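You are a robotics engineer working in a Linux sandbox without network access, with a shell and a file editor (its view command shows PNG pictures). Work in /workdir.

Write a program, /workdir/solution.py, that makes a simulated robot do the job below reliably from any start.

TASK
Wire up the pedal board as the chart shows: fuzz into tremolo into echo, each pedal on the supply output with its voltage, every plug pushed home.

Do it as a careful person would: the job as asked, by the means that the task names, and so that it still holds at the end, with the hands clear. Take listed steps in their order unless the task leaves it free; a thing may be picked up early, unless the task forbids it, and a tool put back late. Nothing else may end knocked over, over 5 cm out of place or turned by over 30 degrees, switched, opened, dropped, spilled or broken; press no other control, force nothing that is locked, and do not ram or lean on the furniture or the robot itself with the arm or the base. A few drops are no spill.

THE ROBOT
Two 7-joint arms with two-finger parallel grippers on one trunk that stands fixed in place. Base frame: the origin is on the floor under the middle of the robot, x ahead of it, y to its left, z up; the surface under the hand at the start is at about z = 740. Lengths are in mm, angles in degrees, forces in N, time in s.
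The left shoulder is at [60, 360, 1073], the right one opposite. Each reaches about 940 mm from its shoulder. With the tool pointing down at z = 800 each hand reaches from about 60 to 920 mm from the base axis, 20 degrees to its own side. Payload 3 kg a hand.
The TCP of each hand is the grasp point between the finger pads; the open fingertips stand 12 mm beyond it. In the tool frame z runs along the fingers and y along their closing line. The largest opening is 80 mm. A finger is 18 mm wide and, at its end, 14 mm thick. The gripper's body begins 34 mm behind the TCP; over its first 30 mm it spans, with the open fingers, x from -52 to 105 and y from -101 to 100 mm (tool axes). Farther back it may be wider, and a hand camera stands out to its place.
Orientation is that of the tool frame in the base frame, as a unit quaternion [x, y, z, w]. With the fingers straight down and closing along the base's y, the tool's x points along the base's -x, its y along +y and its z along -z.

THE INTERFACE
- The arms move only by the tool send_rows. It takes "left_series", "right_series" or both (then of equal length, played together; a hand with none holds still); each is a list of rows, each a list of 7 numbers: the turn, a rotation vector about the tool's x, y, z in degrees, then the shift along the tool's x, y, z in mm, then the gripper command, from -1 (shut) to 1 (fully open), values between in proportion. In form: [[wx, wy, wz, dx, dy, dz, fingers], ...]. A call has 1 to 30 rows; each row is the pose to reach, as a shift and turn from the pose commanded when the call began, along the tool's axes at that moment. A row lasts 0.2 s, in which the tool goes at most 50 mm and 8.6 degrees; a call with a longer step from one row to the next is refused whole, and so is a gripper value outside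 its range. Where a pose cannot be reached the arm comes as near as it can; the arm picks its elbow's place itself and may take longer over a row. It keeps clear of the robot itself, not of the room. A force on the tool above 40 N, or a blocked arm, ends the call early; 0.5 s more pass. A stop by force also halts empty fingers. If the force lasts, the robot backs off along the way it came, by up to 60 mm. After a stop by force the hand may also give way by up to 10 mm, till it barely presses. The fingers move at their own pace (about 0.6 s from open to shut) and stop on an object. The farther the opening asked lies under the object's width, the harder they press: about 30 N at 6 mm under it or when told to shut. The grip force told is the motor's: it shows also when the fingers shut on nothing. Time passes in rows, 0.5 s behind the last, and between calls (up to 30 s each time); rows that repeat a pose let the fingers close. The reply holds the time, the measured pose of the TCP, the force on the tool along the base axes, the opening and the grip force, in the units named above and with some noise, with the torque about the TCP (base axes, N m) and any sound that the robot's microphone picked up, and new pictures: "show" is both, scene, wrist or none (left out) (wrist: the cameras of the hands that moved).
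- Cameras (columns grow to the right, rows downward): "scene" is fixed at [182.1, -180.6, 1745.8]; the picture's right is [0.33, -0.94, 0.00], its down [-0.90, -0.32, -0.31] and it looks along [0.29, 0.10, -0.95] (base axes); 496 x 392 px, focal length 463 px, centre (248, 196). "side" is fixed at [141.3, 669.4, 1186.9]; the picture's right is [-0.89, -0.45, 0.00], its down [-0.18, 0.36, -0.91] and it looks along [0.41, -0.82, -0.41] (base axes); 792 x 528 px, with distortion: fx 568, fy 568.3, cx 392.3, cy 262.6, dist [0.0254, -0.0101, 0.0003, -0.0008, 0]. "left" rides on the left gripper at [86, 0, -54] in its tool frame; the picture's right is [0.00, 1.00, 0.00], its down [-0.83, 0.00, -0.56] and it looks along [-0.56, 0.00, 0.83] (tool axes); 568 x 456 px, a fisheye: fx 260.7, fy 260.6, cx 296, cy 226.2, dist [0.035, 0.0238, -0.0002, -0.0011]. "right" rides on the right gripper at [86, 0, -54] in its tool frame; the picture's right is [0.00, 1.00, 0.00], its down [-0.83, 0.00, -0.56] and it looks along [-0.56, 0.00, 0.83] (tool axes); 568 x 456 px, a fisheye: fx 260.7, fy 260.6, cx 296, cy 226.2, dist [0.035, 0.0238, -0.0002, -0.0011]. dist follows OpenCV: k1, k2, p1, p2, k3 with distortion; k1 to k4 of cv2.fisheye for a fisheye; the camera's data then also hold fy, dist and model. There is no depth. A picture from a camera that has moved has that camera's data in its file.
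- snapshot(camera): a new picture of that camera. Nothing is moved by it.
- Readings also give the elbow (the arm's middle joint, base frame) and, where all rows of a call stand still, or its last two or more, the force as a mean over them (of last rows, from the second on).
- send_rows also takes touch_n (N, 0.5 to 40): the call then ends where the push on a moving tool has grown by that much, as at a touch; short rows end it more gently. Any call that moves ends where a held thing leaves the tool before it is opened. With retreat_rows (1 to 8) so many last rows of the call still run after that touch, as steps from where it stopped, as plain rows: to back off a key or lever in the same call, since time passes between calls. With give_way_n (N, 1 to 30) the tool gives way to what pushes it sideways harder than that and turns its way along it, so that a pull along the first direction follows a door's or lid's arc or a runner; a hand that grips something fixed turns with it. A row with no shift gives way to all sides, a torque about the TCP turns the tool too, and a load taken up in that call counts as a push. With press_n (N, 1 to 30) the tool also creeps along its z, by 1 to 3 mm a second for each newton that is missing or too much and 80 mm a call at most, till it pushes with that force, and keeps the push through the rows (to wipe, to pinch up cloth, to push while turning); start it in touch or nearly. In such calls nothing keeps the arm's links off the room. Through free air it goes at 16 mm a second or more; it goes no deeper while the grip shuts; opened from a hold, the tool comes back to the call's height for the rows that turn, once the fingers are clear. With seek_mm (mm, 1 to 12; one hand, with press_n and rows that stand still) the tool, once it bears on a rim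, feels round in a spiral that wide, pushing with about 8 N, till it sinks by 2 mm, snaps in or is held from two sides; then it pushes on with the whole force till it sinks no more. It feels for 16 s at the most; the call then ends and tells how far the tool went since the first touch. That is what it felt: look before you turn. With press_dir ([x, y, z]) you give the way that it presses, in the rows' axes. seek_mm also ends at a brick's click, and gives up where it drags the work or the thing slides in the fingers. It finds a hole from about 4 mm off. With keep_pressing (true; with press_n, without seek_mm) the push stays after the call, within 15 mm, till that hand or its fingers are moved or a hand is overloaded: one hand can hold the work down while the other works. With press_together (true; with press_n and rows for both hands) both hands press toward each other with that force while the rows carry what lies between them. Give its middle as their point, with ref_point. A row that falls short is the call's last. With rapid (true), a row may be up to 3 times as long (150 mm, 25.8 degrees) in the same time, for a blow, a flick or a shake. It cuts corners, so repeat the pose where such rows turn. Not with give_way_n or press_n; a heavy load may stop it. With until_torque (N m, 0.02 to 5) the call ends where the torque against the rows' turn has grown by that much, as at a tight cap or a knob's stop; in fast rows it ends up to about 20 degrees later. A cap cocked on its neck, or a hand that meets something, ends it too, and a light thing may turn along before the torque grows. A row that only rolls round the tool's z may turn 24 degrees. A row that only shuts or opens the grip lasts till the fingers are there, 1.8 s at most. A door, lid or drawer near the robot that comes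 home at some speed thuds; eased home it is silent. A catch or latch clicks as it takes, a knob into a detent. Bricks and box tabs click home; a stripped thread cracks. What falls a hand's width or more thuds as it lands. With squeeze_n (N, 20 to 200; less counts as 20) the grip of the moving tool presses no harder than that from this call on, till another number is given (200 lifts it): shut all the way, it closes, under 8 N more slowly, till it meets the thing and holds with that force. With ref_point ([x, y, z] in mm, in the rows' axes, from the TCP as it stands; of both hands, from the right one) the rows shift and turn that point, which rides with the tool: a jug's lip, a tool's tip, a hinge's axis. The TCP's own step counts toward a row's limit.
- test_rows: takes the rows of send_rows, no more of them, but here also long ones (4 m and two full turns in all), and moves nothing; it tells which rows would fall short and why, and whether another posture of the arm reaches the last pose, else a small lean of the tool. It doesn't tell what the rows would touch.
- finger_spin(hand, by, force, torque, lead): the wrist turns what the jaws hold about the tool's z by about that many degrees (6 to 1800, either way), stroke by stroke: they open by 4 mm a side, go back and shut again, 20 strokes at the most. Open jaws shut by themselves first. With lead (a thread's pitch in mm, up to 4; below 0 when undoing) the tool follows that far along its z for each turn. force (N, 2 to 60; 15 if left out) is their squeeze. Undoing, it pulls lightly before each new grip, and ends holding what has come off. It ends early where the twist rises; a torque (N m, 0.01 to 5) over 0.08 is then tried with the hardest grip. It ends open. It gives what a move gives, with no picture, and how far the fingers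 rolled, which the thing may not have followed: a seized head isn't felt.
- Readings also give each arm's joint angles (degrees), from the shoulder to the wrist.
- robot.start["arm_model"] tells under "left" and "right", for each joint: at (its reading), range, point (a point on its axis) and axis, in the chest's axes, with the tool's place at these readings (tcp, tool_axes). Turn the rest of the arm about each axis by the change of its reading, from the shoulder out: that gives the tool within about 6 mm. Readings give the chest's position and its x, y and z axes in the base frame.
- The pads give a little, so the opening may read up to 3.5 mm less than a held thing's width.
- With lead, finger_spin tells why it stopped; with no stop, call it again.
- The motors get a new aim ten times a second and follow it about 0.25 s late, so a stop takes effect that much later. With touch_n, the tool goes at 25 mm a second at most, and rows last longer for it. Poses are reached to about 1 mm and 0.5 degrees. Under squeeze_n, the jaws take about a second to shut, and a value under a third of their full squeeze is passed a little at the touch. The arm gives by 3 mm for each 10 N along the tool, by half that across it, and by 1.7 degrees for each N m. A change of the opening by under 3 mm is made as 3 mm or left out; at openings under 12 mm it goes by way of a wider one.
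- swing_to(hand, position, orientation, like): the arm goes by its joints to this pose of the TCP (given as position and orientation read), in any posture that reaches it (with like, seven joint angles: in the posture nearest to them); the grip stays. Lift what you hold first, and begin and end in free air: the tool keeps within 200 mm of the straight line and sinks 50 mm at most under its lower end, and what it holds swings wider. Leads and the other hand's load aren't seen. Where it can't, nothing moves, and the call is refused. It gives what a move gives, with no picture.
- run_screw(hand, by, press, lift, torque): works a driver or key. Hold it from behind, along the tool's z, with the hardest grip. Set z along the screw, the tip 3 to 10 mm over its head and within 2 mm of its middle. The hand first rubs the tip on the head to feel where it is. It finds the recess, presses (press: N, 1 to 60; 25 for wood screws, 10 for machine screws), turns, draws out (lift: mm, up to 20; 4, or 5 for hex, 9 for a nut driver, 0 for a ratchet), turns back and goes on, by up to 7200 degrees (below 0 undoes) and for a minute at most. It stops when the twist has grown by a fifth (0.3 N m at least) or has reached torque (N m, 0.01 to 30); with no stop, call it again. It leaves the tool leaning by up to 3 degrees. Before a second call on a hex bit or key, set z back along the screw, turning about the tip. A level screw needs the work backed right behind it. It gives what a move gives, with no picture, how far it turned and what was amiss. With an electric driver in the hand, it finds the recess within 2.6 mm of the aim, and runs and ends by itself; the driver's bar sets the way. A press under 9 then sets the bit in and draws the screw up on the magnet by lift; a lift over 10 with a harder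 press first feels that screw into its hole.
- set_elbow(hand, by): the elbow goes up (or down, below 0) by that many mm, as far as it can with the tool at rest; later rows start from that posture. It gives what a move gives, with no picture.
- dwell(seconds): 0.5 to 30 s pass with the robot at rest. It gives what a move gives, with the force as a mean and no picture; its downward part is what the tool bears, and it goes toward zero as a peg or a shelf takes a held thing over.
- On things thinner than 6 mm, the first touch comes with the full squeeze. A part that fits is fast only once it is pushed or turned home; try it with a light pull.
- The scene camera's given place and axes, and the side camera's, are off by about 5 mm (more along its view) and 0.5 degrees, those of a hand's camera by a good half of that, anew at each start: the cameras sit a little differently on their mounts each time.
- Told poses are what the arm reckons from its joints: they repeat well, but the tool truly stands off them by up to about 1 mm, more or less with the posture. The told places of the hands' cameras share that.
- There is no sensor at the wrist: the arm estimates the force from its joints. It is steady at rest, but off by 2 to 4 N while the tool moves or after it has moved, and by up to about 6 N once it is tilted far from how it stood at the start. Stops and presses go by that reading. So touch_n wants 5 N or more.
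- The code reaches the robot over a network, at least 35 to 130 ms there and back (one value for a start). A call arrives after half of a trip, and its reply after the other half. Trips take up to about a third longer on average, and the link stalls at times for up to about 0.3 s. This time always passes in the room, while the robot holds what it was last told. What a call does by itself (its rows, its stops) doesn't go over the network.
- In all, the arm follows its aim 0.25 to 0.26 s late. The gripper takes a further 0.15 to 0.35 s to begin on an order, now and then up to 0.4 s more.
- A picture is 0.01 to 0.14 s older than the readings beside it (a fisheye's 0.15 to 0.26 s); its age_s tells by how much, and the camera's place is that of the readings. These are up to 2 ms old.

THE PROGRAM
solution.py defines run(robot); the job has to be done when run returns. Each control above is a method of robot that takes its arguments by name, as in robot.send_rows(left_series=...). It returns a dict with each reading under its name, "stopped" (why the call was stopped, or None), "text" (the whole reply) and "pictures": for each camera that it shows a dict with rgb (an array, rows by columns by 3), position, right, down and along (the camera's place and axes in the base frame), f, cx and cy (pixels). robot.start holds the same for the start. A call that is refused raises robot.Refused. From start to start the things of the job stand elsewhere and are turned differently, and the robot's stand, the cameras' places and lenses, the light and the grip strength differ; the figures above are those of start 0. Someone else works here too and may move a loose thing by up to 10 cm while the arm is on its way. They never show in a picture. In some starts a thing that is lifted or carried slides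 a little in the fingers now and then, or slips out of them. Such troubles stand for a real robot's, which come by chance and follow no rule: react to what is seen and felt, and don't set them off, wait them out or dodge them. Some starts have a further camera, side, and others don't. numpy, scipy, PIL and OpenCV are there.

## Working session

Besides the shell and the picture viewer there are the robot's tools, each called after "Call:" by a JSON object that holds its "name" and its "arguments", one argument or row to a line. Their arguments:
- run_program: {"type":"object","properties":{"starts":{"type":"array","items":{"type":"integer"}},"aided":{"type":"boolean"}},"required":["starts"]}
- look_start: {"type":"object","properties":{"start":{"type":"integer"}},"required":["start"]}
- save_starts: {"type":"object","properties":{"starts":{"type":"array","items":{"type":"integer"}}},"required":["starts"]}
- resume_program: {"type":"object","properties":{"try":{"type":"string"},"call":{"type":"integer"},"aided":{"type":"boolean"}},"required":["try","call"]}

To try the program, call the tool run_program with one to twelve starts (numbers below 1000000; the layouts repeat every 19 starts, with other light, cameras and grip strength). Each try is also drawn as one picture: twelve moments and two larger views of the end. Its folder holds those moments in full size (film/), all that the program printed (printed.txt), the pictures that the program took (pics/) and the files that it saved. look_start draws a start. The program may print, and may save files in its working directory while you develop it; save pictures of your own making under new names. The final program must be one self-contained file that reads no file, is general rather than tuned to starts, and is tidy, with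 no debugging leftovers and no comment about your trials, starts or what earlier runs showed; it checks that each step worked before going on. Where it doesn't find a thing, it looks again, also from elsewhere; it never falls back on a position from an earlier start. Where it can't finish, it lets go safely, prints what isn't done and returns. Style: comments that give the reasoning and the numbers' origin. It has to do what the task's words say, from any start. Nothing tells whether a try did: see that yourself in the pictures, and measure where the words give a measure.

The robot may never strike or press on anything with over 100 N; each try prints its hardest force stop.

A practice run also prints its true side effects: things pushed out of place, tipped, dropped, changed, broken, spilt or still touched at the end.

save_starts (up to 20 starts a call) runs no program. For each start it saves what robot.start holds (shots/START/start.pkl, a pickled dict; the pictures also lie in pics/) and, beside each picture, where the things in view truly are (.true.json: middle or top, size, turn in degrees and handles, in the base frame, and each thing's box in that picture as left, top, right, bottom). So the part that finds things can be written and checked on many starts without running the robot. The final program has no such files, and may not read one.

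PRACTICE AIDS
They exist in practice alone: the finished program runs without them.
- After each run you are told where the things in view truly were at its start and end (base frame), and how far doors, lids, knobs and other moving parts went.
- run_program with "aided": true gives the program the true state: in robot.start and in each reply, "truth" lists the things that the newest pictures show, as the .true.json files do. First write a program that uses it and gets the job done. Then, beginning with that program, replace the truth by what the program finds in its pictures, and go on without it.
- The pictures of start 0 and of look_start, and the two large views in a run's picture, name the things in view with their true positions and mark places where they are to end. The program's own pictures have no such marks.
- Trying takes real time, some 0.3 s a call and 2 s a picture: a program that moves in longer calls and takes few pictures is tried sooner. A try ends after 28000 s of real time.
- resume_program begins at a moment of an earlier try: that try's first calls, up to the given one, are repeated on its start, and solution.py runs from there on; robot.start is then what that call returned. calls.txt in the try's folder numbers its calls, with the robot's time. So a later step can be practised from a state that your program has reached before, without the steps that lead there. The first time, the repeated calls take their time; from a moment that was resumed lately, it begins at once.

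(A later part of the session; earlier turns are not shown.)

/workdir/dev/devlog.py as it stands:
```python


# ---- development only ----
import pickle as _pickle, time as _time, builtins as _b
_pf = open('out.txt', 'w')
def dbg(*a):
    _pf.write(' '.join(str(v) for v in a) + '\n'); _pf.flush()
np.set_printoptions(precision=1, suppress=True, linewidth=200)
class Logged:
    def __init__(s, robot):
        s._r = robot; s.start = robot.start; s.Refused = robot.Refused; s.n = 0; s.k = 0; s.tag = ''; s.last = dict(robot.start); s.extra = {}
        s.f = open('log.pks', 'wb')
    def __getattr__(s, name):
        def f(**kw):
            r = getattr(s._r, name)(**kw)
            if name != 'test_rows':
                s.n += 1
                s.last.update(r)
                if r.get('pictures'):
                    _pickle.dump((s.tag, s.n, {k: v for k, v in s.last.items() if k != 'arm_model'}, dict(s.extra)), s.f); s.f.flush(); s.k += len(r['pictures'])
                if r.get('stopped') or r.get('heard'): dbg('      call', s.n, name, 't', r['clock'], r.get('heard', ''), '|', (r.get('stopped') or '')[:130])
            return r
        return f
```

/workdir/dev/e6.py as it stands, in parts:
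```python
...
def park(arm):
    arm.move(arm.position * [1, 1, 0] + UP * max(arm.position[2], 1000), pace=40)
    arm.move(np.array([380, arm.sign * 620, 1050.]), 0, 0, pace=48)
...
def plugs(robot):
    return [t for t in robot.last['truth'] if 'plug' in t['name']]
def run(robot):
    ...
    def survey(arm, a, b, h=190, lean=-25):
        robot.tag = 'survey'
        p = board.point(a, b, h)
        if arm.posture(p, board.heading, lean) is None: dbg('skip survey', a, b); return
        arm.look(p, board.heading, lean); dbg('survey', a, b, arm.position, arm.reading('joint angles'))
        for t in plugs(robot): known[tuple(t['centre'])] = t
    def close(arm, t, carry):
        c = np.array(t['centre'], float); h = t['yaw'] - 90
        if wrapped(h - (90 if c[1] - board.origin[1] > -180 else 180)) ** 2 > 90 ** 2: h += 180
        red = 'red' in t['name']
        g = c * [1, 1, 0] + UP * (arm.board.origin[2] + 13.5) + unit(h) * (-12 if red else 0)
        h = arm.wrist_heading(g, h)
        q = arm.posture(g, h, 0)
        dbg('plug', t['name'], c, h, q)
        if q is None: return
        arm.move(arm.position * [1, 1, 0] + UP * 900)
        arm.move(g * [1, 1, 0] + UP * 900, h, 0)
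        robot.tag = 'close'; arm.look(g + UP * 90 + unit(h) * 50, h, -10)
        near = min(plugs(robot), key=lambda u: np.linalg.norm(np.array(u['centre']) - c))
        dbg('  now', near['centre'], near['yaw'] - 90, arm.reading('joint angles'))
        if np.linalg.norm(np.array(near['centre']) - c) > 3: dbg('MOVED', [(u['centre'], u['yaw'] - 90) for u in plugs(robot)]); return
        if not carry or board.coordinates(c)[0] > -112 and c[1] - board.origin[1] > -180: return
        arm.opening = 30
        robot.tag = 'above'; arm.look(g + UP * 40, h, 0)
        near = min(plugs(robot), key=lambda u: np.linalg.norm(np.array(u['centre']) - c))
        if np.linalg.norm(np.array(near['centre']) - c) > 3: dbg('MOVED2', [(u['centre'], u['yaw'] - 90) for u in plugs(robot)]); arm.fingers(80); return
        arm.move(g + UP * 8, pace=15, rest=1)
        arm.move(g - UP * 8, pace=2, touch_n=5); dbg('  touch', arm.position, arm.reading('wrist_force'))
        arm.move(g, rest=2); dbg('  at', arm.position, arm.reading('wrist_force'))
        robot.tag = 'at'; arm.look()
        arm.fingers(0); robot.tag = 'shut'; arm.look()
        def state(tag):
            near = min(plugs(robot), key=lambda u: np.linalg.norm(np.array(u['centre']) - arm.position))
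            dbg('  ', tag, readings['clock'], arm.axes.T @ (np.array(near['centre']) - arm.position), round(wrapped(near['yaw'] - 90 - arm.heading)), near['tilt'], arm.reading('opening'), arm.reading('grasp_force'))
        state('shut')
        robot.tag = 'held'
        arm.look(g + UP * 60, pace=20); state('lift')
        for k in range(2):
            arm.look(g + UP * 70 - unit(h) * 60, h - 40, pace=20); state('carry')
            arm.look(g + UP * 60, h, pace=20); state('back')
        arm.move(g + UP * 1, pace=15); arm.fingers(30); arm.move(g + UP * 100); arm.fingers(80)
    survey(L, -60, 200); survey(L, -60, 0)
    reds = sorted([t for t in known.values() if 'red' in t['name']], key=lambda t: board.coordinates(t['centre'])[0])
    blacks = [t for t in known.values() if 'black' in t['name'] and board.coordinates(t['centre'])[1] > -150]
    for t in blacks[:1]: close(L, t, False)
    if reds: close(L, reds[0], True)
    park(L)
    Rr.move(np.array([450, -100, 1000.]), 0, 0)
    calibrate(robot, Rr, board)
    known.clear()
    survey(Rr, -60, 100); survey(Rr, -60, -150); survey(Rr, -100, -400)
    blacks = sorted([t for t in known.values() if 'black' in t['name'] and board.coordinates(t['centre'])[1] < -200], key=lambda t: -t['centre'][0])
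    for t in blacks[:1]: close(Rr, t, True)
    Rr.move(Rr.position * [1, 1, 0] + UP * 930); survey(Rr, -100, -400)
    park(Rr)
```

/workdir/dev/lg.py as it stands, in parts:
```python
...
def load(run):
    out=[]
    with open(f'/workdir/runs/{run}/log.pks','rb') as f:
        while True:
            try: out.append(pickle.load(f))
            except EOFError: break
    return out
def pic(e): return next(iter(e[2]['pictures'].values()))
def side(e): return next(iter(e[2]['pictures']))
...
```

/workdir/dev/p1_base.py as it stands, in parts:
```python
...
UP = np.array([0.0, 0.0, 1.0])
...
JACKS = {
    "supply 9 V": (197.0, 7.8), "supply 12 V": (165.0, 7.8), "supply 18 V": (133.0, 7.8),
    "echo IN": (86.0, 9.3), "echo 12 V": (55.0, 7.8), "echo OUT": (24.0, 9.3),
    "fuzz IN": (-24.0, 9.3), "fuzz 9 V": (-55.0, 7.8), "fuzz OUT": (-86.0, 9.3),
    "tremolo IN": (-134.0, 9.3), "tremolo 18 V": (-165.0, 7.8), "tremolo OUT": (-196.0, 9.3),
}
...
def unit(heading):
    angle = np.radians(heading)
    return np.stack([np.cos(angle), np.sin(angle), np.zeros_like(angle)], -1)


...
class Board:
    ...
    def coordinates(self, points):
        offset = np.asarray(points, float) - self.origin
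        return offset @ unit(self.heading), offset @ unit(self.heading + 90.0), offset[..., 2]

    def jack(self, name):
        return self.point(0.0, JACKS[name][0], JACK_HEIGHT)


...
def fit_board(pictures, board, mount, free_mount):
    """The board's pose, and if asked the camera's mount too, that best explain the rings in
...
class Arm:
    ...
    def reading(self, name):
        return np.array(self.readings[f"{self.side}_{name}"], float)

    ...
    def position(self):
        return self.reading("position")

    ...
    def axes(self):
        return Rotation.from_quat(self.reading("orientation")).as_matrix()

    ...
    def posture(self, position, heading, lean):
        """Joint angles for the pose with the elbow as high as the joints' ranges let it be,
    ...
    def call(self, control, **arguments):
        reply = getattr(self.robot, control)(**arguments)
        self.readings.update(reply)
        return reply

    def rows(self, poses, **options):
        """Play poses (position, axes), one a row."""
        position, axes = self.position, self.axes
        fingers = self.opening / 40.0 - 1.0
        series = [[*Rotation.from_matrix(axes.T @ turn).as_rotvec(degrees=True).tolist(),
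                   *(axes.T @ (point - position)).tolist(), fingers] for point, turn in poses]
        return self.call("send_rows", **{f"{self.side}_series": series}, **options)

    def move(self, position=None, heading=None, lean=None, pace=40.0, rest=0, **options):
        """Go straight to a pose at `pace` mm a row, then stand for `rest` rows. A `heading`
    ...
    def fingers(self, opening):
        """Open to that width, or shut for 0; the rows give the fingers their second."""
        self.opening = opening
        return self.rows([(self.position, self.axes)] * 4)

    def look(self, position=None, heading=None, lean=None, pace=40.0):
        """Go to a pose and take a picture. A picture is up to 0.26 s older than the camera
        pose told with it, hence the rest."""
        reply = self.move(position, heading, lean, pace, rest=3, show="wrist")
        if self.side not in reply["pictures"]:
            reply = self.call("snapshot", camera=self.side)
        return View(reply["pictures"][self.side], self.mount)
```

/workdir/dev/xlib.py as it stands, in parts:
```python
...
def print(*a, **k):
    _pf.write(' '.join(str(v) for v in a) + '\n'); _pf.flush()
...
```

View /workdir/view/a.png

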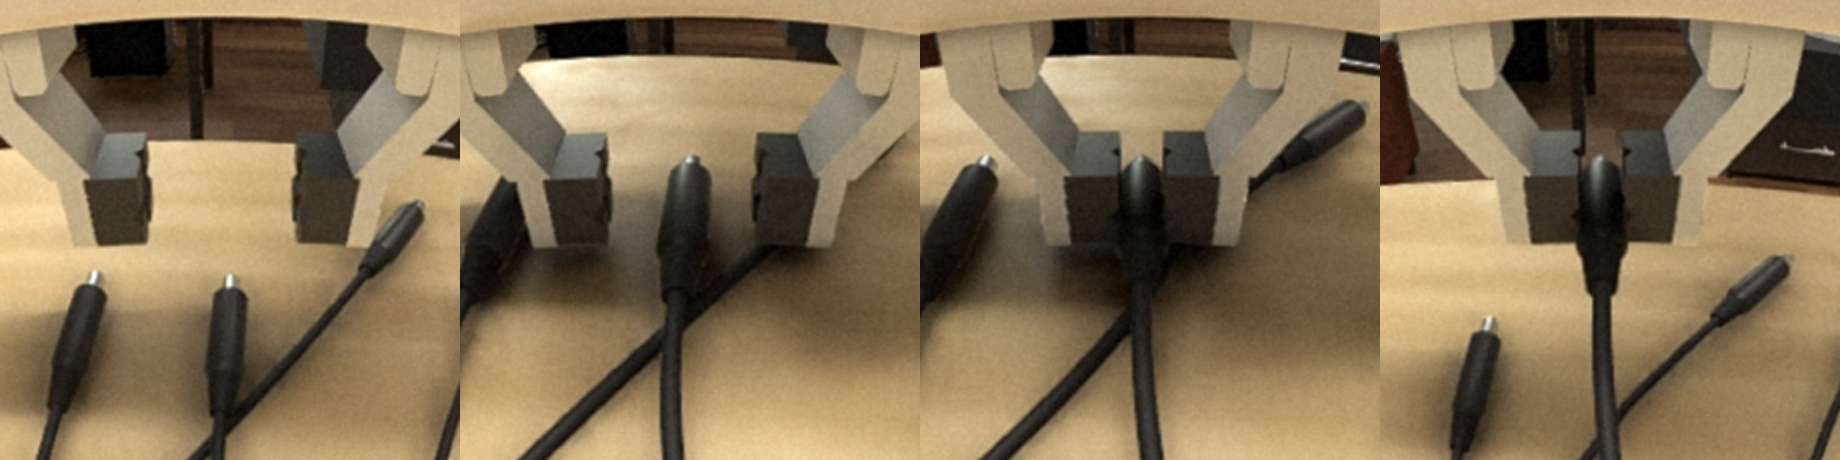

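```bash
cd /workdir && python3 - <<'E'
s=open('dev/e6.py').read()
s=s.replace("def close(arm, t, carry):","""def reset(arm):
        arm.move(arm.position * [1, 1, 0] + UP * 930)
        arm.move(np.array([430, arm.sign * 200, 950.]), 0, 0)
        j = arm.reading('joint angles')
        try: r = arm.call('set_elbow', hand=arm.side, by=300)
        except robot.Refused as e: dbg('refused', e)
        dbg('  elbow', j, arm.reading('joint angles'))
    def insert(arm, t, jack, ahead, below):
        B = arm.board; u = unit(B.heading)
        pre = B.jack(jack) - u * (ahead + 4) + UP * (below + 0.5)
        if arm.posture(pre, B.heading, 0) is None: dbg('no reach', jack); return False
        robot.tag = 'carry'
        arm.move(arm.position * [1, 1, 0] + UP * 850, pace=20)
        arm.look((pre - u * 50) * [1, 1, 0] + UP * 850, B.heading, pace=20)
        robot.tag = 'pre'; arm.look(pre - u * 20, pace=15)
        arm.look(pre, pace=8)
        near = min(plugs(robot), key=lambda u: np.linalg.norm(np.array(u['centre']) - arm.position))
        dbg('  pre', arm.axes.T @ (np.array(near['centre']) - arm.position), near['yaw'], near['tilt'], arm.reading('opening'), arm.reading('wrist_force'), arm.reading('joint angles'))
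        p0 = arm.position
        r = arm.rows([(arm.position, arm.axes)] * 3, press_n=24 if ahead > 35 else 20, seek_mm=4, press_dir=[-1, 0, 0])
        dbg('  INSERT', t['name'], r['clock'], r.get('heard'), r.get('stopped'), arm.axes.T @ (arm.position - p0), arm.reading('wrist_force'), [(k, v) for k, v in r.items() if 'went' in k])
        robot.tag = 'in'; r = arm.call('snapshot', camera=arm.side)
        F = arm.reading('wrist_force')
        arm.move(arm.position + u * 0, rest=2); dbg('  after', arm.axes.T @ (arm.position - p0), arm.reading('wrist_force'))
        arm.fingers(19); dbg('  open', arm.axes.T @ (arm.position - p0), arm.reading('wrist_force'))
        robot.tag = 'out'; arm.look(arm.position + UP * 50, pace=15)
        near = min(plugs(robot), key=lambda u: np.linalg.norm(np.array(u['centre']) - B.jack(jack)))
        dbg('  RESULT', t['name'], np.array(B.coordinates(near['centre'])) - [0, JACKS[jack][0], 40], near['yaw'], near['tilt'])
        arm.move(arm.position + UP * 60); arm.fingers(80)
        return True
    def close(arm, t, carry):""")
s=s.replace("""        for k in range(2):
            arm.look(g + UP * 70 - unit(h) * 60, h - 40, pace=20); state('carry')
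            arm.look(g + UP * 60, h, pace=20); state('back')
""","""        arm.look(g + UP * 70 - unit(h) * 60, h - 40, pace=20); state('carry')
        arm.look(g + UP * 60, h, pace=20); state('back')
        if arm.reading('opening') > 5 and insert(arm, t, 'fuzz OUT' if red else 'tremolo 18 V', 46 if red else 24, below): return
""")
s=s.replace("robot.tag = 'at'; arm.look()","robot.tag = 'at'; arm.look(); below = arm.position[2] - arm.board.origin[2] - (6.5 if red else 5)")
s=s.replace("arm.look(g + UP * 90 + unit(h) * 50, h, -10)","arm.look(g + UP * 70, h, 0)")
s=s.replace("    if reds: close(L, reds[0], True)\n    park(L)","    reset(L)\n    park(L)")
s=s.replace("""    for t in blacks[:1]: close(Rr, t, True)
    Rr.move(Rr.position * [1, 1, 0] + UP * 930); survey(Rr, -100, -400)
""","""    for t in reds[1:2]: close(Rr, t, True)
    reset(Rr); survey(Rr, -60, 100); survey(Rr, -60, -100)
    for t in blacks[:1]: close(Rr, t, True)
    reset(Rr); survey(Rr, -100, -400); survey(Rr, -60, -150)
    dbg(robot.test_rows(right_series=[[0, 0, 0, 0, 0, 50, 1], [0, 0, 170, 0, 0, 50, 1], [0, 0, 170, -500, 0, 50, 1]]))
""")
open('dev/e7.py','w').write(s)
E
cat dev/p1_base.py dev/devlog.py dev/e7.py > solution.py && python3 -c "import ast;ast.parse(open('solution.py').read())"
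```

```text
(no output)
```

Call:
{"name": "run_program", "arguments": {
  "starts": [2,3,4,5,6,7],
  "aided": true
}}

```text
start 2: the program ran to its end; ended at 196 s after 94 calls; force stops 1, the hardest at 40 N; side effects: none; picture: runs/009_start2/film.png
truly, at the start (base frame, mm): red patch lead middle [521.0, -94.0, 744.0]; red patch plug middle [498.0, 43.0, 746.0], turned -180.0 degrees; red patch plug middle [540.0, 43.0, 746.0], turned 180.0 degrees; red patch lead middle [392.0, -82.0, 738.0]; red patch plug middle [416.0, 51.0, 746.0], turned 167.0 degrees; red patch plug middle [456.0, 42.0, 746.0], turned 167.0 degrees; black power lead middle [723.0, -479.0, 742.0]; black power plug middle [592.0, -526.0, 745.0], turned -82.0 degrees; black power plug middle [587.0, -486.0, 745.0], turned -82.0 degrees; black power lead middle [615.0, -366.0, 742.0]; black power plug middle [505.0, -435.0, 745.0], turned -69.0 degrees; black power plug middle [491.0, -397.0, 745.0], turned -69.0 degrees; black power lead middle [552.0, -112.0, 743.0]; black power plug middle [576.0, 25.0, 745.0], turned 159.0 degrees; black power plug middle [613.0, 11.0, 745.0], turned 159.0 degrees; pedal board middle [740.0, -92.0, 780.0], turned -82.0 degrees
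truly, at the end (base frame, mm): red patch lead middle [521.0, -94.0, 744.0]; red patch plug middle [498.0, 43.0, 746.0], turned -180.0 degrees; red patch plug middle [540.0, 43.0, 746.0], turned 180.0 degrees; red patch lead middle [490.0, -141.0, 758.0]; red patch plug middle [416.0, 48.0, 747.0], turned -165.0 degrees; red patch plug middle [685.0, -182.0, 780.0], turned 98.0 degrees; black power lead middle [653.0, -385.0, 749.0]; black power plug middle [686.0, -262.0, 780.0], turned 100.0 degrees; black power plug middle [574.0, -478.0, 745.0], turned -34.0 degrees; black power lead middle [615.0, -366.0, 742.0]; black power plug middle [505.0, -435.0, 745.0], turned -69.0 degrees; black power plug middle [491.0, -397.0, 745.0], turned -69.0 degrees; black power lead middle [552.0, -112.0, 743.0]; black power plug middle [576.0, 25.0, 745.0], turned 159.0 degrees; black power plug middle [613.0, 11.0, 745.0], turned 159.0 degrees

start 3: the program ran to its end; ended at 208 s after 97 calls; force stops 1, the hardest at 40 N; side effects: none; picture: runs/009_start3/film.png
truly, at the start (base frame, mm): red patch lead middle [474.0, -44.0, 744.0]; red patch plug middle [450.0, 93.0, 746.0], turned -180.0 degrees; red patch plug middle [492.0, 93.0, 747.0], turned 175.0 degrees; red patch lead middle [369.0, -125.0, 744.0]; red patch plug middle [369.0, 14.0, 746.0], turned 170.0 degrees; red patch plug middle [411.0, 7.0, 747.0], turned 166.0 degrees; black power lead middle [688.0, -446.0, 742.0]; black power plug middle [549.0, -457.0, 745.0], turned -98.0 degrees; black power plug middle [555.0, -419.0, 745.0], turned 83.0 degrees; black power lead middle [530.0, -380.0, 742.0]; black power plug middle [401.0, -396.0, 745.0], turned -96.0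 degrees; black power plug middle [405.0, -357.0, 745.0], turned -96.0 degrees; black power lead middle [592.0, -13.0, 742.0]; black power plug middle [527.0, 109.0, 745.0], turned -160.0 degrees; black power plug middle [565.0, 123.0, 745.0], turned -160.0 degrees; pedal board middle [695.0, 23.0, 780.0], turned -95.0 degrees
truly, at the end (base frame, mm): red patch lead middle [474.0, -44.0, 744.0]; red patch plug middle [450.0, 93.0, 746.0], turned -180.0 degrees; red patch plug middle [492.0, 93.0, 747.0], turned 175.0 degrees; red patch lead middle [454.0, -105.0, 755.0]; red patch plug middle [362.0, 32.0, 747.0], turned -172.0 degrees; red patch plug middle [626.0, -54.0, 780.0], turned 87.0 degrees; black power lead middle [617.0, -281.0, 748.0]; black power plug middle [542.0, -465.0, 745.0], turned -54.0 degrees; black power plug middle [611.0, -132.0, 780.0], turned -99.0 degrees; black power lead middle [552.0, -349.0, 743.0]; black power plug middle [427.0, -382.0, 745.0], turned 108.0 degrees; black power plug middle [434.0, -354.0, 745.0], turned 84.0 degrees; black power lead middle [591.0, -13.0, 742.0]; black power plug middle [527.0, 109.0, 745.0], turned -160.0 degrees; black power plug middle [564.0, 122.0, 745.0], turned -160.0 degrees

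start 4: the program ran to its end; ended at 203 s after 98 calls; force stops 0; side effects: none; picture: runs/009_start4/film.png
truly, at the start (base frame, mm): red patch lead middle [405.0, -2.0, 745.0]; red patch plug middle [417.0, 137.0, 746.0], turned 166.0 degrees; red patch plug middle [458.0, 126.0, 747.0], turned 161.0 degrees; red patch lead middle [385.0, -146.0, 744.0]; red patch plug middle [322.0, -24.0, 746.0], turned -163.0 degrees; red patch plug middle [356.0, -11.0, 747.0], turned -161.0 degrees; black power lead middle [480.0, -555.0, 742.0]; black power plug middle [345.0, -524.0, 745.0], turned -115.0 degrees; black power plug middle [362.0, -488.0, 745.0], turned -115.0 degrees; black power lead middle [494.0, -401.0, 742.0]; black power plug middle [368.0, -432.0, 745.0], turned -88.0 degrees; black power plug middle [367.0, -392.0, 745.0], turned -88.0 degrees; black power lead middle [535.0, -128.0, 747.0]; black power plug middle [471.0, -5.0, 745.0], turned -163.0 degrees; black power plug middle [510.0, 7.0, 745.0], turned -163.0 degrees; pedal board middle [632.0, -35.0, 780.0], turned -84.0 degrees
truly, at the end (base frame, mm): red patch lead middle [448.0, -86.0, 748.0]; red patch plug middle [397.0, 42.0, 747.0], turned -169.0 degrees; red patch plug middle [445.0, 51.0, 747.0], turned 177.0 degrees; red patch lead middle [418.0, -187.0, 751.0]; red patch plug middle [335.0, -50.0, 747.0], turned -173.0 degrees; red patch plug middle [581.0, -124.0, 780.0], turned 97.0 degrees; black power lead middle [480.0, -555.0, 742.0]; black power plug middle [345.0, -524.0, 745.0], turned -115.0 degrees; black power plug middle [362.0, -488.0, 745.0], turned -115.0 degrees; black power lead middle [479.0, -292.0, 749.0]; black power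 plug middle [581.0, -204.0, 780.0], turned 96.0 degrees; black power plug middle [359.0, -386.0, 745.0], turned -48.0 degrees; black power lead middle [537.0, -128.0, 744.0]; black power plug middle [471.0, -5.0, 745.0], turned -163.0 degrees; black power plug middle [512.0, 8.0, 745.0], turned -163.0 degrees

start 5: the program ran to its end; ended at 205 s after 98 calls; force stops 0; side effects: none; picture: runs/009_start5/film.png
truly, at the start (base frame, mm): red patch lead middle [470.0, -44.0, 745.0]; red patch plug middle [449.0, 93.0, 746.0], turned -180.0 degrees; red patch plug middle [491.0, 93.0, 747.0], turned 177.0 degrees; red patch lead middle [441.0, 55.0, 744.0]; red patch plug middle [404.0, 189.0, 746.0], turned -174.0 degrees; red patch plug middle [446.0, 193.0, 746.0], turned -174.0 degrees; black power lead middle [636.0, -412.0, 743.0]; black power plug middle [513.0, -475.0, 745.0], turned -73.0 degrees; black power plug middle [501.0, -437.0, 745.0], turned -73.0 degrees; black power lead middle [631.0, -342.0, 742.0]; black power plug middle [515.0, -398.0, 745.0], turned -75.0 degrees; black power plug middle [505.0, -360.0, 745.0], turned -75.0 degrees; black power lead middle [614.0, 64.0, 742.0]; black power plug middle [534.0, 176.0, 745.0], turned -153.0 degrees; black power plug middle [570.0, 195.0, 745.0], turned -153.0 degrees; pedal board middle [670.0, -38.0, 780.0], turned -89.0 degrees
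truly, at the end (base frame, mm): red patch lead middle [459.0, -44.0, 745.0]; red patch plug middle [450.0, 92.0, 747.0], turned 174.0 degrees; red patch plug middle [492.0, 92.0, 747.0], turned 173.0 degrees; red patch lead middle [453.0, -51.0, 767.0]; red patch plug middle [397.0, 150.0, 747.0], turned 12.0 degrees; red patch plug middle [606.0, -121.0, 780.0], turned 92.0 degrees; black power lead middle [636.0, -412.0, 742.0]; black power plug middle [513.0, -475.0, 745.0], turned -73.0 degrees; black power plug middle [501.0, -437.0, 745.0], turned -75.0 degrees; black power lead middle [536.0, -267.0, 748.0]; black power plug middle [598.0, -200.0, 780.0], turned 92.0 degrees; black power plug middle [485.0, -342.0, 745.0], turned -4.0 degrees; black power lead middle [614.0, 64.0, 742.0]; black power plug middle [534.0, 176.0, 745.0], turned -153.0 degrees; black power plug middle [569.0, 194.0, 745.0], turned -153.0 degrees

start 6: the program ran to its end; ended at 216 s after 98 calls; force stops 0; side effects: none; picture: runs/009_start6/film.png
truly, at the start (base frame, mm): red patch lead middle [402.0, 67.0, 746.0]; red patch plug middle [451.0, 196.0, 746.0], turned 148.0 degrees; red patch plug middle [485.0, 176.0, 746.0], turned 148.0 degrees; red patch lead middle [437.0, 21.0, 747.0]; red patch plug middle [337.0, 116.0, 746.0], turned -145.0 degrees; red patch plug middle [368.0, 141.0, 746.0], turned -146.0 degrees; black power lead middle [509.0, -373.0, 743.0]; black power plug middle [411.0, -471.0, 745.0], turned -54.0 degrees; black power plug middle [388.0, -439.0, 745.0], turned -54.0 degrees; black power lead middle [569.0, -332.0, 744.0]; black power plug middle [449.0, -378.0, 745.0], turned -76.0 degrees; black power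 plug middle [441.0, -339.0, 745.0], turned -79.0 degrees; black power lead middle [506.0, -134.0, 742.0]; black power plug middle [464.0, -3.0, 745.0], turned -168.0 degrees; black power plug middle [503.0, 5.0, 745.0], turned -168.0 degrees; wiring chart middle [846.0, 48.0, 873.0], turned -95.0 degrees
truly, at the end (base frame, mm): red patch lead middle [467.0, 45.0, 747.0]; red patch plug middle [444.0, 191.0, 747.0], turned 176.0 degrees; red patch plug middle [494.0, 173.0, 747.0], turned 177.0 degrees; red patch lead middle [474.0, -38.0, 752.0]; red patch plug middle [350.0, 96.0, 747.0], turned -141.0 degrees; red patch plug middle [574.0, -92.0, 780.0], turned 94.0 degrees; black power lead middle [479.0, -341.0, 743.0]; black power plug middle [413.0, -470.0, 745.0], turned -41.0 degrees; black power plug middle [391.0, -437.0, 745.0], turned -36.0 degrees; black power lead middle [509.0, -264.0, 750.0]; black power plug middle [569.0, -171.0, 780.0], turned 96.0 degrees; black power plug middle [419.0, -344.0, 745.0], turned -42.0 degrees; black power lead middle [509.0, -133.0, 742.0]; black power plug middle [464.0, -4.0, 745.0], turned -168.0 degrees; black power plug middle [508.0, 6.0, 745.0], turned -155.0 degrees

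start 7: the program ran to its end; ended at 200 s after 96 calls; force stops 0; side effects: none; picture: runs/009_start7/film.png
truly, at the start (base frame, mm): red patch lead middle [561.0, 32.0, 743.0]; red patch plug middle [486.0, 148.0, 746.0], turned -156.0 degrees; red patch plug middle [523.0, 164.0, 746.0], turned -156.0 degrees; red patch lead middle [442.0, -123.0, 744.0]; red patch plug middle [371.0, -4.0, 746.0], turned -158.0 degrees; red patch plug middle [408.0, 11.0, 746.0], turned -158.0 degrees; black power lead middle [551.0, -511.0, 742.0]; black power plug middle [415.0, -540.0, 745.0], turned -88.0 degrees; black power plug middle [414.0, -500.0, 745.0], turned -88.0 degrees; black power lead middle [557.0, -429.0, 742.0]; black power plug middle [428.0, -435.0, 745.0], turned -99.0 degrees; black power plug middle [434.0, -395.0, 745.0], turned -99.0 degrees; black power lead middle [505.0, -204.0, 744.0]; black power plug middle [521.0, -67.0, 745.0], turned 163.0 degrees; black power plug middle [559.0, -79.0, 745.0], turned 163.0 degrees; pedal board middle [678.0, -56.0, 780.0], turned -90.0 degrees
truly, at the end (base frame, mm): red patch lead middle [561.0, 32.0, 743.0]; red patch plug middle [486.0, 148.0, 746.0], turned -156.0 degrees; red patch plug middle [522.0, 164.0, 747.0], turned -155.0 degrees; red patch lead middle [456.0, -191.0, 752.0]; red patch plug middle [389.0, -49.0, 747.0], turned -172.0 degrees; red patch plug middle [615.0, -139.0, 780.0], turned 91.0 degrees; black power lead middle [551.0, -511.0, 742.0]; black power plug middle [415.0, -540.0, 745.0], turned -88.0 degrees; black power plug middle [414.0, -500.0, 745.0], turned -88.0 degrees; black power lead middle [567.0, -352.0, 749.0]; black power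 plug middle [427.0, -435.0, 745.0], turned -92.0 degrees; black power plug middle [607.0, -218.0, 780.0], turned 96.0 degrees; black power lead middle [510.0, -206.0, 746.0]; black power plug middle [525.0, -73.0, 745.0], turned 173.0 degrees; black power plug middle [559.0, -79.0, 745.0], turned 163.0 degrees
```

```bash
cd /workdir; for i in 2 3 4 5 6 7; do echo == $i; grep -E "INSERT|RESULT|  pre|after|open|call|MOVED" runs/009_start$i/out.txt | grep -v "changed by as much" | cut -c1-230; done; grep elbow runs/009_start[2-4]/out.txt; tail -1 runs/009_start2/out.txt
```

```text
== 2
  pre [-12.1   0.    6.3] 86.0 93 11.5 [-0.5  1.4 -1.3] [ 13.   35.3   3.4 114.6  -4.3  29.9  11. ]
      call 48 send_rows t 109.1 snap | stopped in row 3 (right hand): it sank and bears again, or is held from two sides; the commanded pose is now the measured one
  INSERT red patch plug 109.1 snap stopped in row 3 (right hand): it sank and bears again, or is held from two sides; the commanded pose is now the measured one [-34.7   0.1  -2.7] [-0.6 -0.5 -2.4] [('the right tool went since the
  after [-34.7   0.1  -2.7] [-0.3  1.3 -1.1]
  open [-34.7   0.1  -2.6] [ 0.5  0.5 -0.8]
  RESULT red patch plug [-3.9  0.3  0.8] 98.0 90
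      call 66 send_rows t 139.8  | stopped in row 7 (right hand): the force on the tool passed its limit at 40 N (the readings are from after the stop); the commande
  pre [0.3 0.3 7.7] 98.0 90 8.6 [-0.2  1.2 -1. ] [ 12.3  37.   -3.3 110.7   3.9  32.4  -1.4]
      call 80 send_rows t 174.4 snap | stopped in row 3 (right hand): it sank and bears again, or is held from two sides; the commanded pose is now the measured one
  INSERT black power plug 174.4 snap stopped in row 3 (right hand): it sank and bears again, or is held from two sides; the commanded pose is now the measured one [-15.9  -0.5   0.9] [-1.   1.5 -0.9] [('the right tool went since t
  after [-15.9  -0.5   0.9] [-0.1  1.8 -1.2]
  open [-15.9  -0.5   0.9] [-0.6  1.9 -1.1]
  RESULT black power plug [-13.   -0.2   0.8] 100.0 89
== 3
  pre [-11.1   0.4   5.5] 84.0 92 11.6 [0.3 1.9 0.6] [ 15.3  36.3  15.3 114.7 -18.3  31.   48.2]
      call 51 send_rows t 122.0 snap | stopped in row 3 (right hand): it sank and bears again, or is held from two sides; the commanded pose is now the measured one
  INSERT red patch plug 122.0 snap stopped in row 3 (right hand): it sank and bears again, or is held from two sides; the commanded pose is now the measured one [-38.1  -0.2   0.3] [-0.4  2.1 -1.8] [('the right tool went since the
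  after [-38.1  -0.2   0.3] [0.4 1.7 0.1]
  open [-38.1  -0.2   0.3] [0.1 1.2 0.1]
  RESULT red patch plug [-0.8  0.1  1. ] 86.0 90
      call 72 send_rows t 157.2  | stopped in row 4 (right hand): the force on the tool passed its limit at 40 N (the readings are from after the stop); the commande
  pre [-1.8  0.2  4.8] -94.0 90 8.7 [-0.1  1.3 -1.9] [ 15.9  32.6   7.1 119.8  -8.1  28.2  33.9]
      call 83 send_rows t 187.2 snap | stopped in row 3 (right hand): it sank and bears again, or is held from two sides; the commanded pose is now the measured one
  INSERT black power plug 187.2 snap stopped in row 3 (right hand): it sank and bears again, or is held from two sides; the commanded pose is now the measured one [-19.4  -1.5   2.3] [ 2.1  0.4 -3.6] [('the right tool went since t
  after [-19.4  -1.5   2.3] [ 1.7  0.2 -3. ]
  open [-18.3  -1.2   2.2] [-0.8  0.6 -1.1]
  RESULT black power plug [-6.5 -0.6  1. ] -99.0 89
== 4
  pre [-14.   -1.3   9.4] 101.0 86 11.5 [-1.2 -0.7 -0.2] [  9.9  27.   14.7 131.2 -16.9  23.7  32.1]
      call 52 send_rows t 120.5 snap | stopped in row 3 (right hand): it sank and bears again, or is held from two sides; the commanded pose is now the measured one
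  INSERT red patch plug 120.5 snap stopped in row 3 (right hand): it sank and bears again, or is held from two sides; the commanded pose is now the measured one [-39.7  -2.2   1.1] [-2.3 -0.6  1.5] [('the right tool went since the
  after [-39.7  -2.3   1.1] [-1.7  0.2  0.7]
  open [-39.7  -2.3   1.1] [-1.5  0.3  0.9]
  RESULT red patch plug [ 0.6 -3.   0.1] 97.0 90
  pre [ 1.3 -1.2  8.9] 93.0 91 8.4 [-2.3 -1.   0. ] [  5.1  26.5  10.9 131.6 -12.9  22.5  20.1]
      call 84 send_rows t 183.1 snap | stopped in row 3 (right hand): it sank and bears again, or is held from two sides; the commanded pose is now the measured one
  INSERT black power plug 183.1 snap stopped in row 3 (right hand): it sank and bears again, or is held from two sides; the commanded pose is now the measured one [-24.4  -2.1   0.7] [ 1.4 -0.6 -0.6] [('the right tool went since t
  after [-24.4  -2.1   0.7] [ 0.7 -1.6 -0.2]
  open [-23.1  -2.4   0.9] [-1.7 -0.3  0.9]
  RESULT black power plug [-5.3 -3.8  0.1] 96.0 90
== 5
  pre [-12.8  -0.    6.8] 90.0 90 11.7 [-1.6 -0.2 -0.8] [ 12.3  30.1  12.  125.5 -13.9  25.5  34.4]
      call 52 send_rows t 120.3 snap | stopped in row 3 (right hand): it sank and bears again, or is held from two sides; the commanded pose is now the measured one
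  INSERT red patch plug 120.3 snap stopped in row 3 (right hand): it sank and bears again, or is held from two sides; the commanded pose is now the measured one [-36.8  -0.7   0.2] [ 0.5  0.3 -1.1] [('the right tool went since the
  after [-36.7  -0.8   0.6] [ 2.9 -0.7 -0.9]
  open [-36.3  -0.5   0.3] [-0.1 -0.4  0.6]
  RESULT red patch plug [-2.  -1.1 -0.6] 91.0 90
  pre [0.1 0.  8.7] 94.0 89 8.5 [-0.7 -0.7 -2.2] [ 18.2  28.4  -0.9 126.9   1.5  25.3  15. ]
      call 84 send_rows t 185.5 snap | stopped in row 3 (right hand): it sank and bears again, or is held from two sides; the commanded pose is now the measured one
  INSERT black power plug 185.5 snap stopped in row 3 (right hand): it sank and bears again, or is held from two sides; the commanded pose is now the measured one [-18.9  -1.5  -0.1] [-1.3 -1.8 -2.7] [('the right tool went since t
  after [-18.9  -1.6   0.1] [-1.7 -1.  -2.8]
  open [-18.9  -1.6   0.1] [-1.5 -1.5 -2.3]
  RESULT black power plug [-10.6  -0.9  -0.6] 92.0 90
== 6
  pre [-12.    0.7   6.8] 88.0 90 11.6 [-1.2 -0.6  0.3] [ 16.2  27.1  14.3 131.8 -15.8  23.1  46.2]
      call 52 send_rows t 125.4 snap | stopped in row 3 (right hand): it sank and bears again, or is held from two sides; the commanded pose is now the measured one
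  INSERT red patch plug 125.4 snap stopped in row 3 (right hand): it sank and bears again, or is held from two sides; the commanded pose is now the measured one [-36.5  -0.5  -0.7] [-0.9 -1.3 -0.2] [('the right tool went since the
  after [-36.6  -0.8  -0.7] [-0.7 -0.6  0.7]
  open [-36.6  -0.8  -0.7] [-0.6 -0.7  0.4]
  RESULT red patch plug [-1.6 -0.8  0.5] 88.0 90
  pre [-0.7 -0.2  9.1] 106.0 87 8.4 [-1.9 -1.3  0.3] [ 15.8  23.6   6.7 136.5  -7.1  20.4  31.1]
      call 84 send_rows t 194.7 snap | 
  INSERT black power plug 194.7 snap None [-53.8 -10.5  -3.1] [-14.5  -1.9   2.8] [('the right tool went since the first touch', [45.1, -8.4, -1.0])]
  after [-53.8 -10.5  -3.1] [-15.   -2.4   3.2]
  open [-53.7 -10.6  -3.2] [-2.  -0.6  1.6]
  RESULT black power plug [25.8 -7.8  0.5] 96.0 89
== 7
  pre [-12.6   0.    6.6] 90.0 90 11.5 [-1.1 -0.2  0.1] [ 18.   29.5   5.3 125.9  -6.4  24.7  28. ]
      call 50 send_rows t 113.2 snap | stopped in row 3 (right hand): it sank and bears again, or is held from two sides; the commanded pose is now the measured one
  INSERT red patch plug 113.2 snap stopped in row 3 (right hand): it sank and bears again, or is held from two sides; the commanded pose is now the measured one [-38.2  -1.7  -1.5] [-1.  0.  2.] [('the right tool went since the fi
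  after [-38.2  -1.8  -1.3] [-0.4  1.   1.3]
  open [-38.2  -1.8  -1.3] [-0.2  0.8  1.8]
  RESULT red patch plug [ 0.6 -1.7  0.4] 91.0 90
  pre [-0.3 -0.1  8. ] 90.0 90 8.5 [0.3 0.2 0.9] [ 27.1  29.  -10.6 126.9  12.   24.9   6.8]
      call 82 send_rows t 177.6 snap | stopped in row 3 (right hand): it sank and bears again, or is held from two sides; the commanded pose is now the measured one
  INSERT black power plug 177.6 snap stopped in row 3 (right hand): it sank and bears again, or is held from two sides; the commanded pose is now the measured one [-21.2  -1.9  -0.1] [-0.7  1.3  0.2] [('the right tool went since t
  after [-21.3  -2.   -0.3] [-1.5  0.6  1.1]
  open [-21.3  -2.   -0.3] [-1.4  0.7  0.8]
  RESULT black power plug [-7.  -2.7  0.4] 96.0 89
runs/009_start2/out.txt:  elbow [ 34.2 -13.8 -11.1 153.8  -4.3  39.9  26.8] [ 34.2 -13.7 -11.1 153.7  -4.3  40.   26.9]
runs/009_start2/out.txt:  elbow [ 15.2 -13.9   8.5 154.    3.1  39.8  21. ] [ 15.2 -13.8   8.4 153.8   3.1  39.9  20.9]
runs/009_start2/out.txt:  elbow [ 20.9 -13.7   2.6 154.1   1.1  39.3  22.6] [ 20.9 -13.7   2.6 154.1   1.1  39.4  22.5]
runs/009_start3/out.txt:  elbow [-40.  -30.2  66.4 151.6  37.6  48.1  -4.1] [  1.7 -14.6  22.7 153.7   7.9  40.1  17.4]
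runs/009_start3/out.txt:  elbow [  5.  -14.2  19.2 153.5   7.5  40.4  17.9] [  5.  -14.2  19.2 153.4   7.4  40.6  17.9]
runs/009_start3/out.txt:  elbow [ 12.9 -13.8  11.  153.7   3.9  40.   20.6] [ 12.9 -13.7  11.  153.6   3.9  40.2  20.6]
runs/009_start4/out.txt:  elbow [-23.2 -20.2  48.9 153.2  22.3  42.3   7.4] [-16.7 -18.1  42.  153.5  17.7  41.3  10.4]
runs/009_start4/out.txt:  elbow [  4.2 -14.5  19.9 154.3   8.4  39.2  16.9] [  4.2 -14.5  20.  154.1   8.3  39.6  17.1]
runs/009_start4/out.txt:  elbow [  5.6 -14.2  18.5 153.8   7.7  39.9  17.5] [  5.5 -14.1  18.5 153.5   7.6  40.4  17.4]
{'stopped': None, 'text': 'right hand would fall short: row 2, 3 (row 2: joint 2, 7 at its end (1 is at the shoulder); short by 0.0 mm and 11.0 degrees; no clear posture reaches the last pose from here)', 'right hand would fall short': 'row 2, 3 (row 2: joint 2, 7 at its end (1 is at the shoulder); short by 0.0 mm and 11.0 degrees; no clear posture reaches the last pose from here)', 'truth': [{'name': 'red patch lead', 'centre': [521.0, -94.0, 744.0], 'corners': [[498.0, 11.0, 746.0], [506.0, -181.0, 742.0], [545.0, -177.0, 743.0], [540.0, 11.0, 746.0]], 'top_z': 746.0}, {'name': 'red patch plug', 'centre': [498.0, 43.0, 746.0], 'size': [13.0, 13.0, 68.0], 'yaw': -180.0, 'tilt': 90, 'foot_top_z': [738.0, 755.0]}, {'name': 'red patch plug', 'centre': [540.0, 43.0, 746.0], 'size': [13.0, 13.0, 68.0], 'yaw': 180.0, 'tilt': 90, 'foot_top_z': [737.0, 755.0]}, {'name': 'red patch lead', 'centre': [490.0, -141.0, 758.0], 'corners': [[427.0, -156.0, 742.0], [470.0, -200.0, 761.0], [654.0, -186.0, 780.0], [424.0, 18.0, 747.0]], 'top_z': 780.0}, {'name': 'red patch plug', 'centre': [416.0, 48.0, 747.0], 'size': [13.0, 13.0, 68.0], 'yaw': -165.0, 'tilt': 90, 'foot_top_z': [737.0, 756.0]}, {'name':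 'red patch plug', 'centre': [685.0, -182.0, 780.0], 'size': [13.0, 13.0, 68.0], 'yaw': 98.0, 'tilt': 90, 'foot_top_z': [772.0, 788.0]}, {'name': 'black power lead', 'centre': [653.0, -385.0, 749.0], 'corners': [[586.0, -460.0, 745.0], [702.0, -446.0, 742.0], [665.0, -264.0, 780.0], [647.0, -269.0, 779.0]], 'top_z': 780.0}, {'name': 'black power plug', 'centre': [686.0, -262.0, 780.0], 'size': [10.0, 10.0, 48.0], 'yaw': 100.0, 'tilt': 89, 'foot_top_z': [774.0, 786.0]}, {'name': 'black power plug', 'centre': [574.0, -478.0, 745.0], 'size': [10.0, 10.0, 48.0], 'yaw': -34.0, 'tilt': 90, 'foot_top_z': [739.0, 751.0]}, {'name': 'black power lead', 'centre': [615.0, -366.0, 742.0], 'corners': [[511.0, -390.0, 745.0], [525.0, -427.0, 745.0], [699.0, -347.0, 742.0], [683.0, -312.0, 742.0]], 'top_z': 745.0}, {'name': 'black power plug', 'centre': [505.0, -435.0, 745.0], 'size': [10.0, 10.0, 48.0], 'yaw': -69.0, 'tilt': 90, 'foot_top_z': [739.0, 751.0]}, {'name': 'black power plug', 'centre': [491.0, -397.0, 745.0], 'size': [10.0, 10.0, 48.0], 'yaw': -69.0, 'tilt': 90, 'foot_top_z': [739.0, 751.0]}, {'name': 'black power lead', 'centre': [552.0, -112.0, 743.0], 'corners': [[504.0, -195.0, 745.0], [540.0, -208.0, 743.0], [606.0, -9.0, 745.0], [568.0, 5.0, 745.0]], 'top_z': 746.0}, {'name': 'black power plug', 'centre': [576.0, 25.0, 745.0], 'size': [10.0, 10.0, 48.0], 'yaw': 159.0, 'tilt': 90, 'foot_top_z': [739.0, 751.0]}, {'name': 'black power plug', 'centre': [613.0, 11.0, 745.0], 'size': [10.0, 10.0, 48.0], 'yaw': 159.0, 'tilt': 90, 'foot_top_z': [739.0, 751.0]}, {'name': 'pedal board', 'centre': [741.0, -92.0, 780.0], 'size': [444.0, 132.0, 80.0], 'yaw': -82.0, 'tilt': 0, 'foot_top_z': [740.0, 820.0]}], 'pictures': {}}
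```

```bash
cd /workdir && cat > /tmp/t.py <<'E'
import sys; sys.path.insert(0,'dev')
from lg import *
from p1_base import *
np.set_printoptions(precision=1,suppress=True)
for s in range(2,8):
    L=load(f'009_start{s}'); last=None; print('==',s)
    o,h,m=L[-1][3]['right']; B=Board(o,h); print(o,round(h,2),L[-1][3]['left'][0],round(L[-1][3]['left'][1],2))
    for i,e in enumerate(L):
        b=[t for t in e[2]['truth'] if t['name']=='pedal board']
        if b and (b[0]['centre'],b[0]['yaw'])!=last: last=(b[0]['centre'],b[0]['yaw']); print('  ',i,e[0],last,np.array(B.coordinates(last[0])))
    for i,e in enumerate(L):
        if side(e)=='right' and e[0] in('survey',):
            b,_,n,miss=fit_board([pic(e)],B,m,False)
            if n>=3: print('   fit',i,np.array(B.coordinates(b.origin)),round(b.heading-B.heading,2),n,round(miss,2))
E
python3 /tmp/t.py
```

```text
== 2
[676.  -96.6 739.2] 7.96 [675.1 -96.8 739. ] 8.07
   0 overview ([740.0, -92.0, 780.0], -82.0) [64.  -4.3 40.8]
   44 in ([741.0, -92.0, 780.0], -82.0) [65.  -4.5 40.8]
   fit 19 [-0.4  0.6  0. ] 0.03 3 0.01
   fit 33 [-0.1  0.2  0. ] 0.04 4 0.02
== 3
[630.6  32.6 739. ] -4.54 [631.7  32.7 738.4] -4.43
   0 overview ([695.0, 23.0, 780.0], -95.0) [64.9 -4.5 41. ]
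   31 in ([697.0, 23.0, 780.0], -94.0) [66.9 -4.3 41. ]
   45 in ([699.0, 23.0, 780.0], -93.0) [68.9 -4.2 41. ]
   fit 34 [1.1 0.9 0. ] 0.31 4 0.05
== 4
[567.4 -35.6 739.9] 6.42 [567.7 -36.7 739.1] 6.26
   0 overview ([632.0, -35.0, 780.0], -84.0) [64.2 -6.6 40.1]
   31 in ([636.0, -35.0, 780.0], -83.0) [68.2 -7.1 40.1]
   45 in ([638.0, -35.0, 780.0], -82.0) [70.2 -7.3 40.1]
   fit 20 [-0.9  0.6  0. ] 0.07 3 0.03
   fit 34 [ 2.9 -1.  -0. ] 0.87 4 0.02
   fit 48 [ 5.1 -1.9  0. ] 1.44 3 0.01
== 5
[605.2 -33.9 740.6] 1.19 [605.5 -33.8 738.2] 1.04
   0 overview ([670.0, -38.0, 780.0], -89.0) [64.7 -5.4 39.4]
   31 in ([671.0, -38.0, 780.0], -89.0) [65.7 -5.4 39.4]
   45 in ([672.0, -38.0, 780.0], -88.0) [66.7 -5.5 39.4]
   fit 34 [1.7 0.2 0. ] 0.4 3 0.03
== 6
[550.1   2.7 739.5] -2.26 [550.8   2.2 739.4] -2.21
   0 overview ([615.0, -5.0, 780.0], -92.0) [65.2 -5.1 40.5]
   31 in ([616.0, -5.0, 780.0], -92.0) [66.2 -5.1 40.5]
   45 in ([636.0, -7.0, 780.0], -86.0) [86.3 -6.3 40.5]
   fit 20 [ 0.1 -0.  -0. ] -0.0 3 0.01
   fit 34 [ 0.5 -0.9 -0. ] 0.16 3 0.03
== 7
[612.7 -50.3 739.6] 0.44 [612.3 -52.3 739. ] 0.38
   0 overview ([678.0, -56.0, 780.0], -90.0) [65.3 -6.2 40.4]
   31 in ([680.0, -56.0, 780.0], -89.0) [67.3 -6.2 40.4]
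   45 in ([681.0, -56.0, 780.0], -89.0) [68.3 -6.2 40.4]
   fit 34 [ 2.  -0.9 -0. ] 0.7 3 0.01
```

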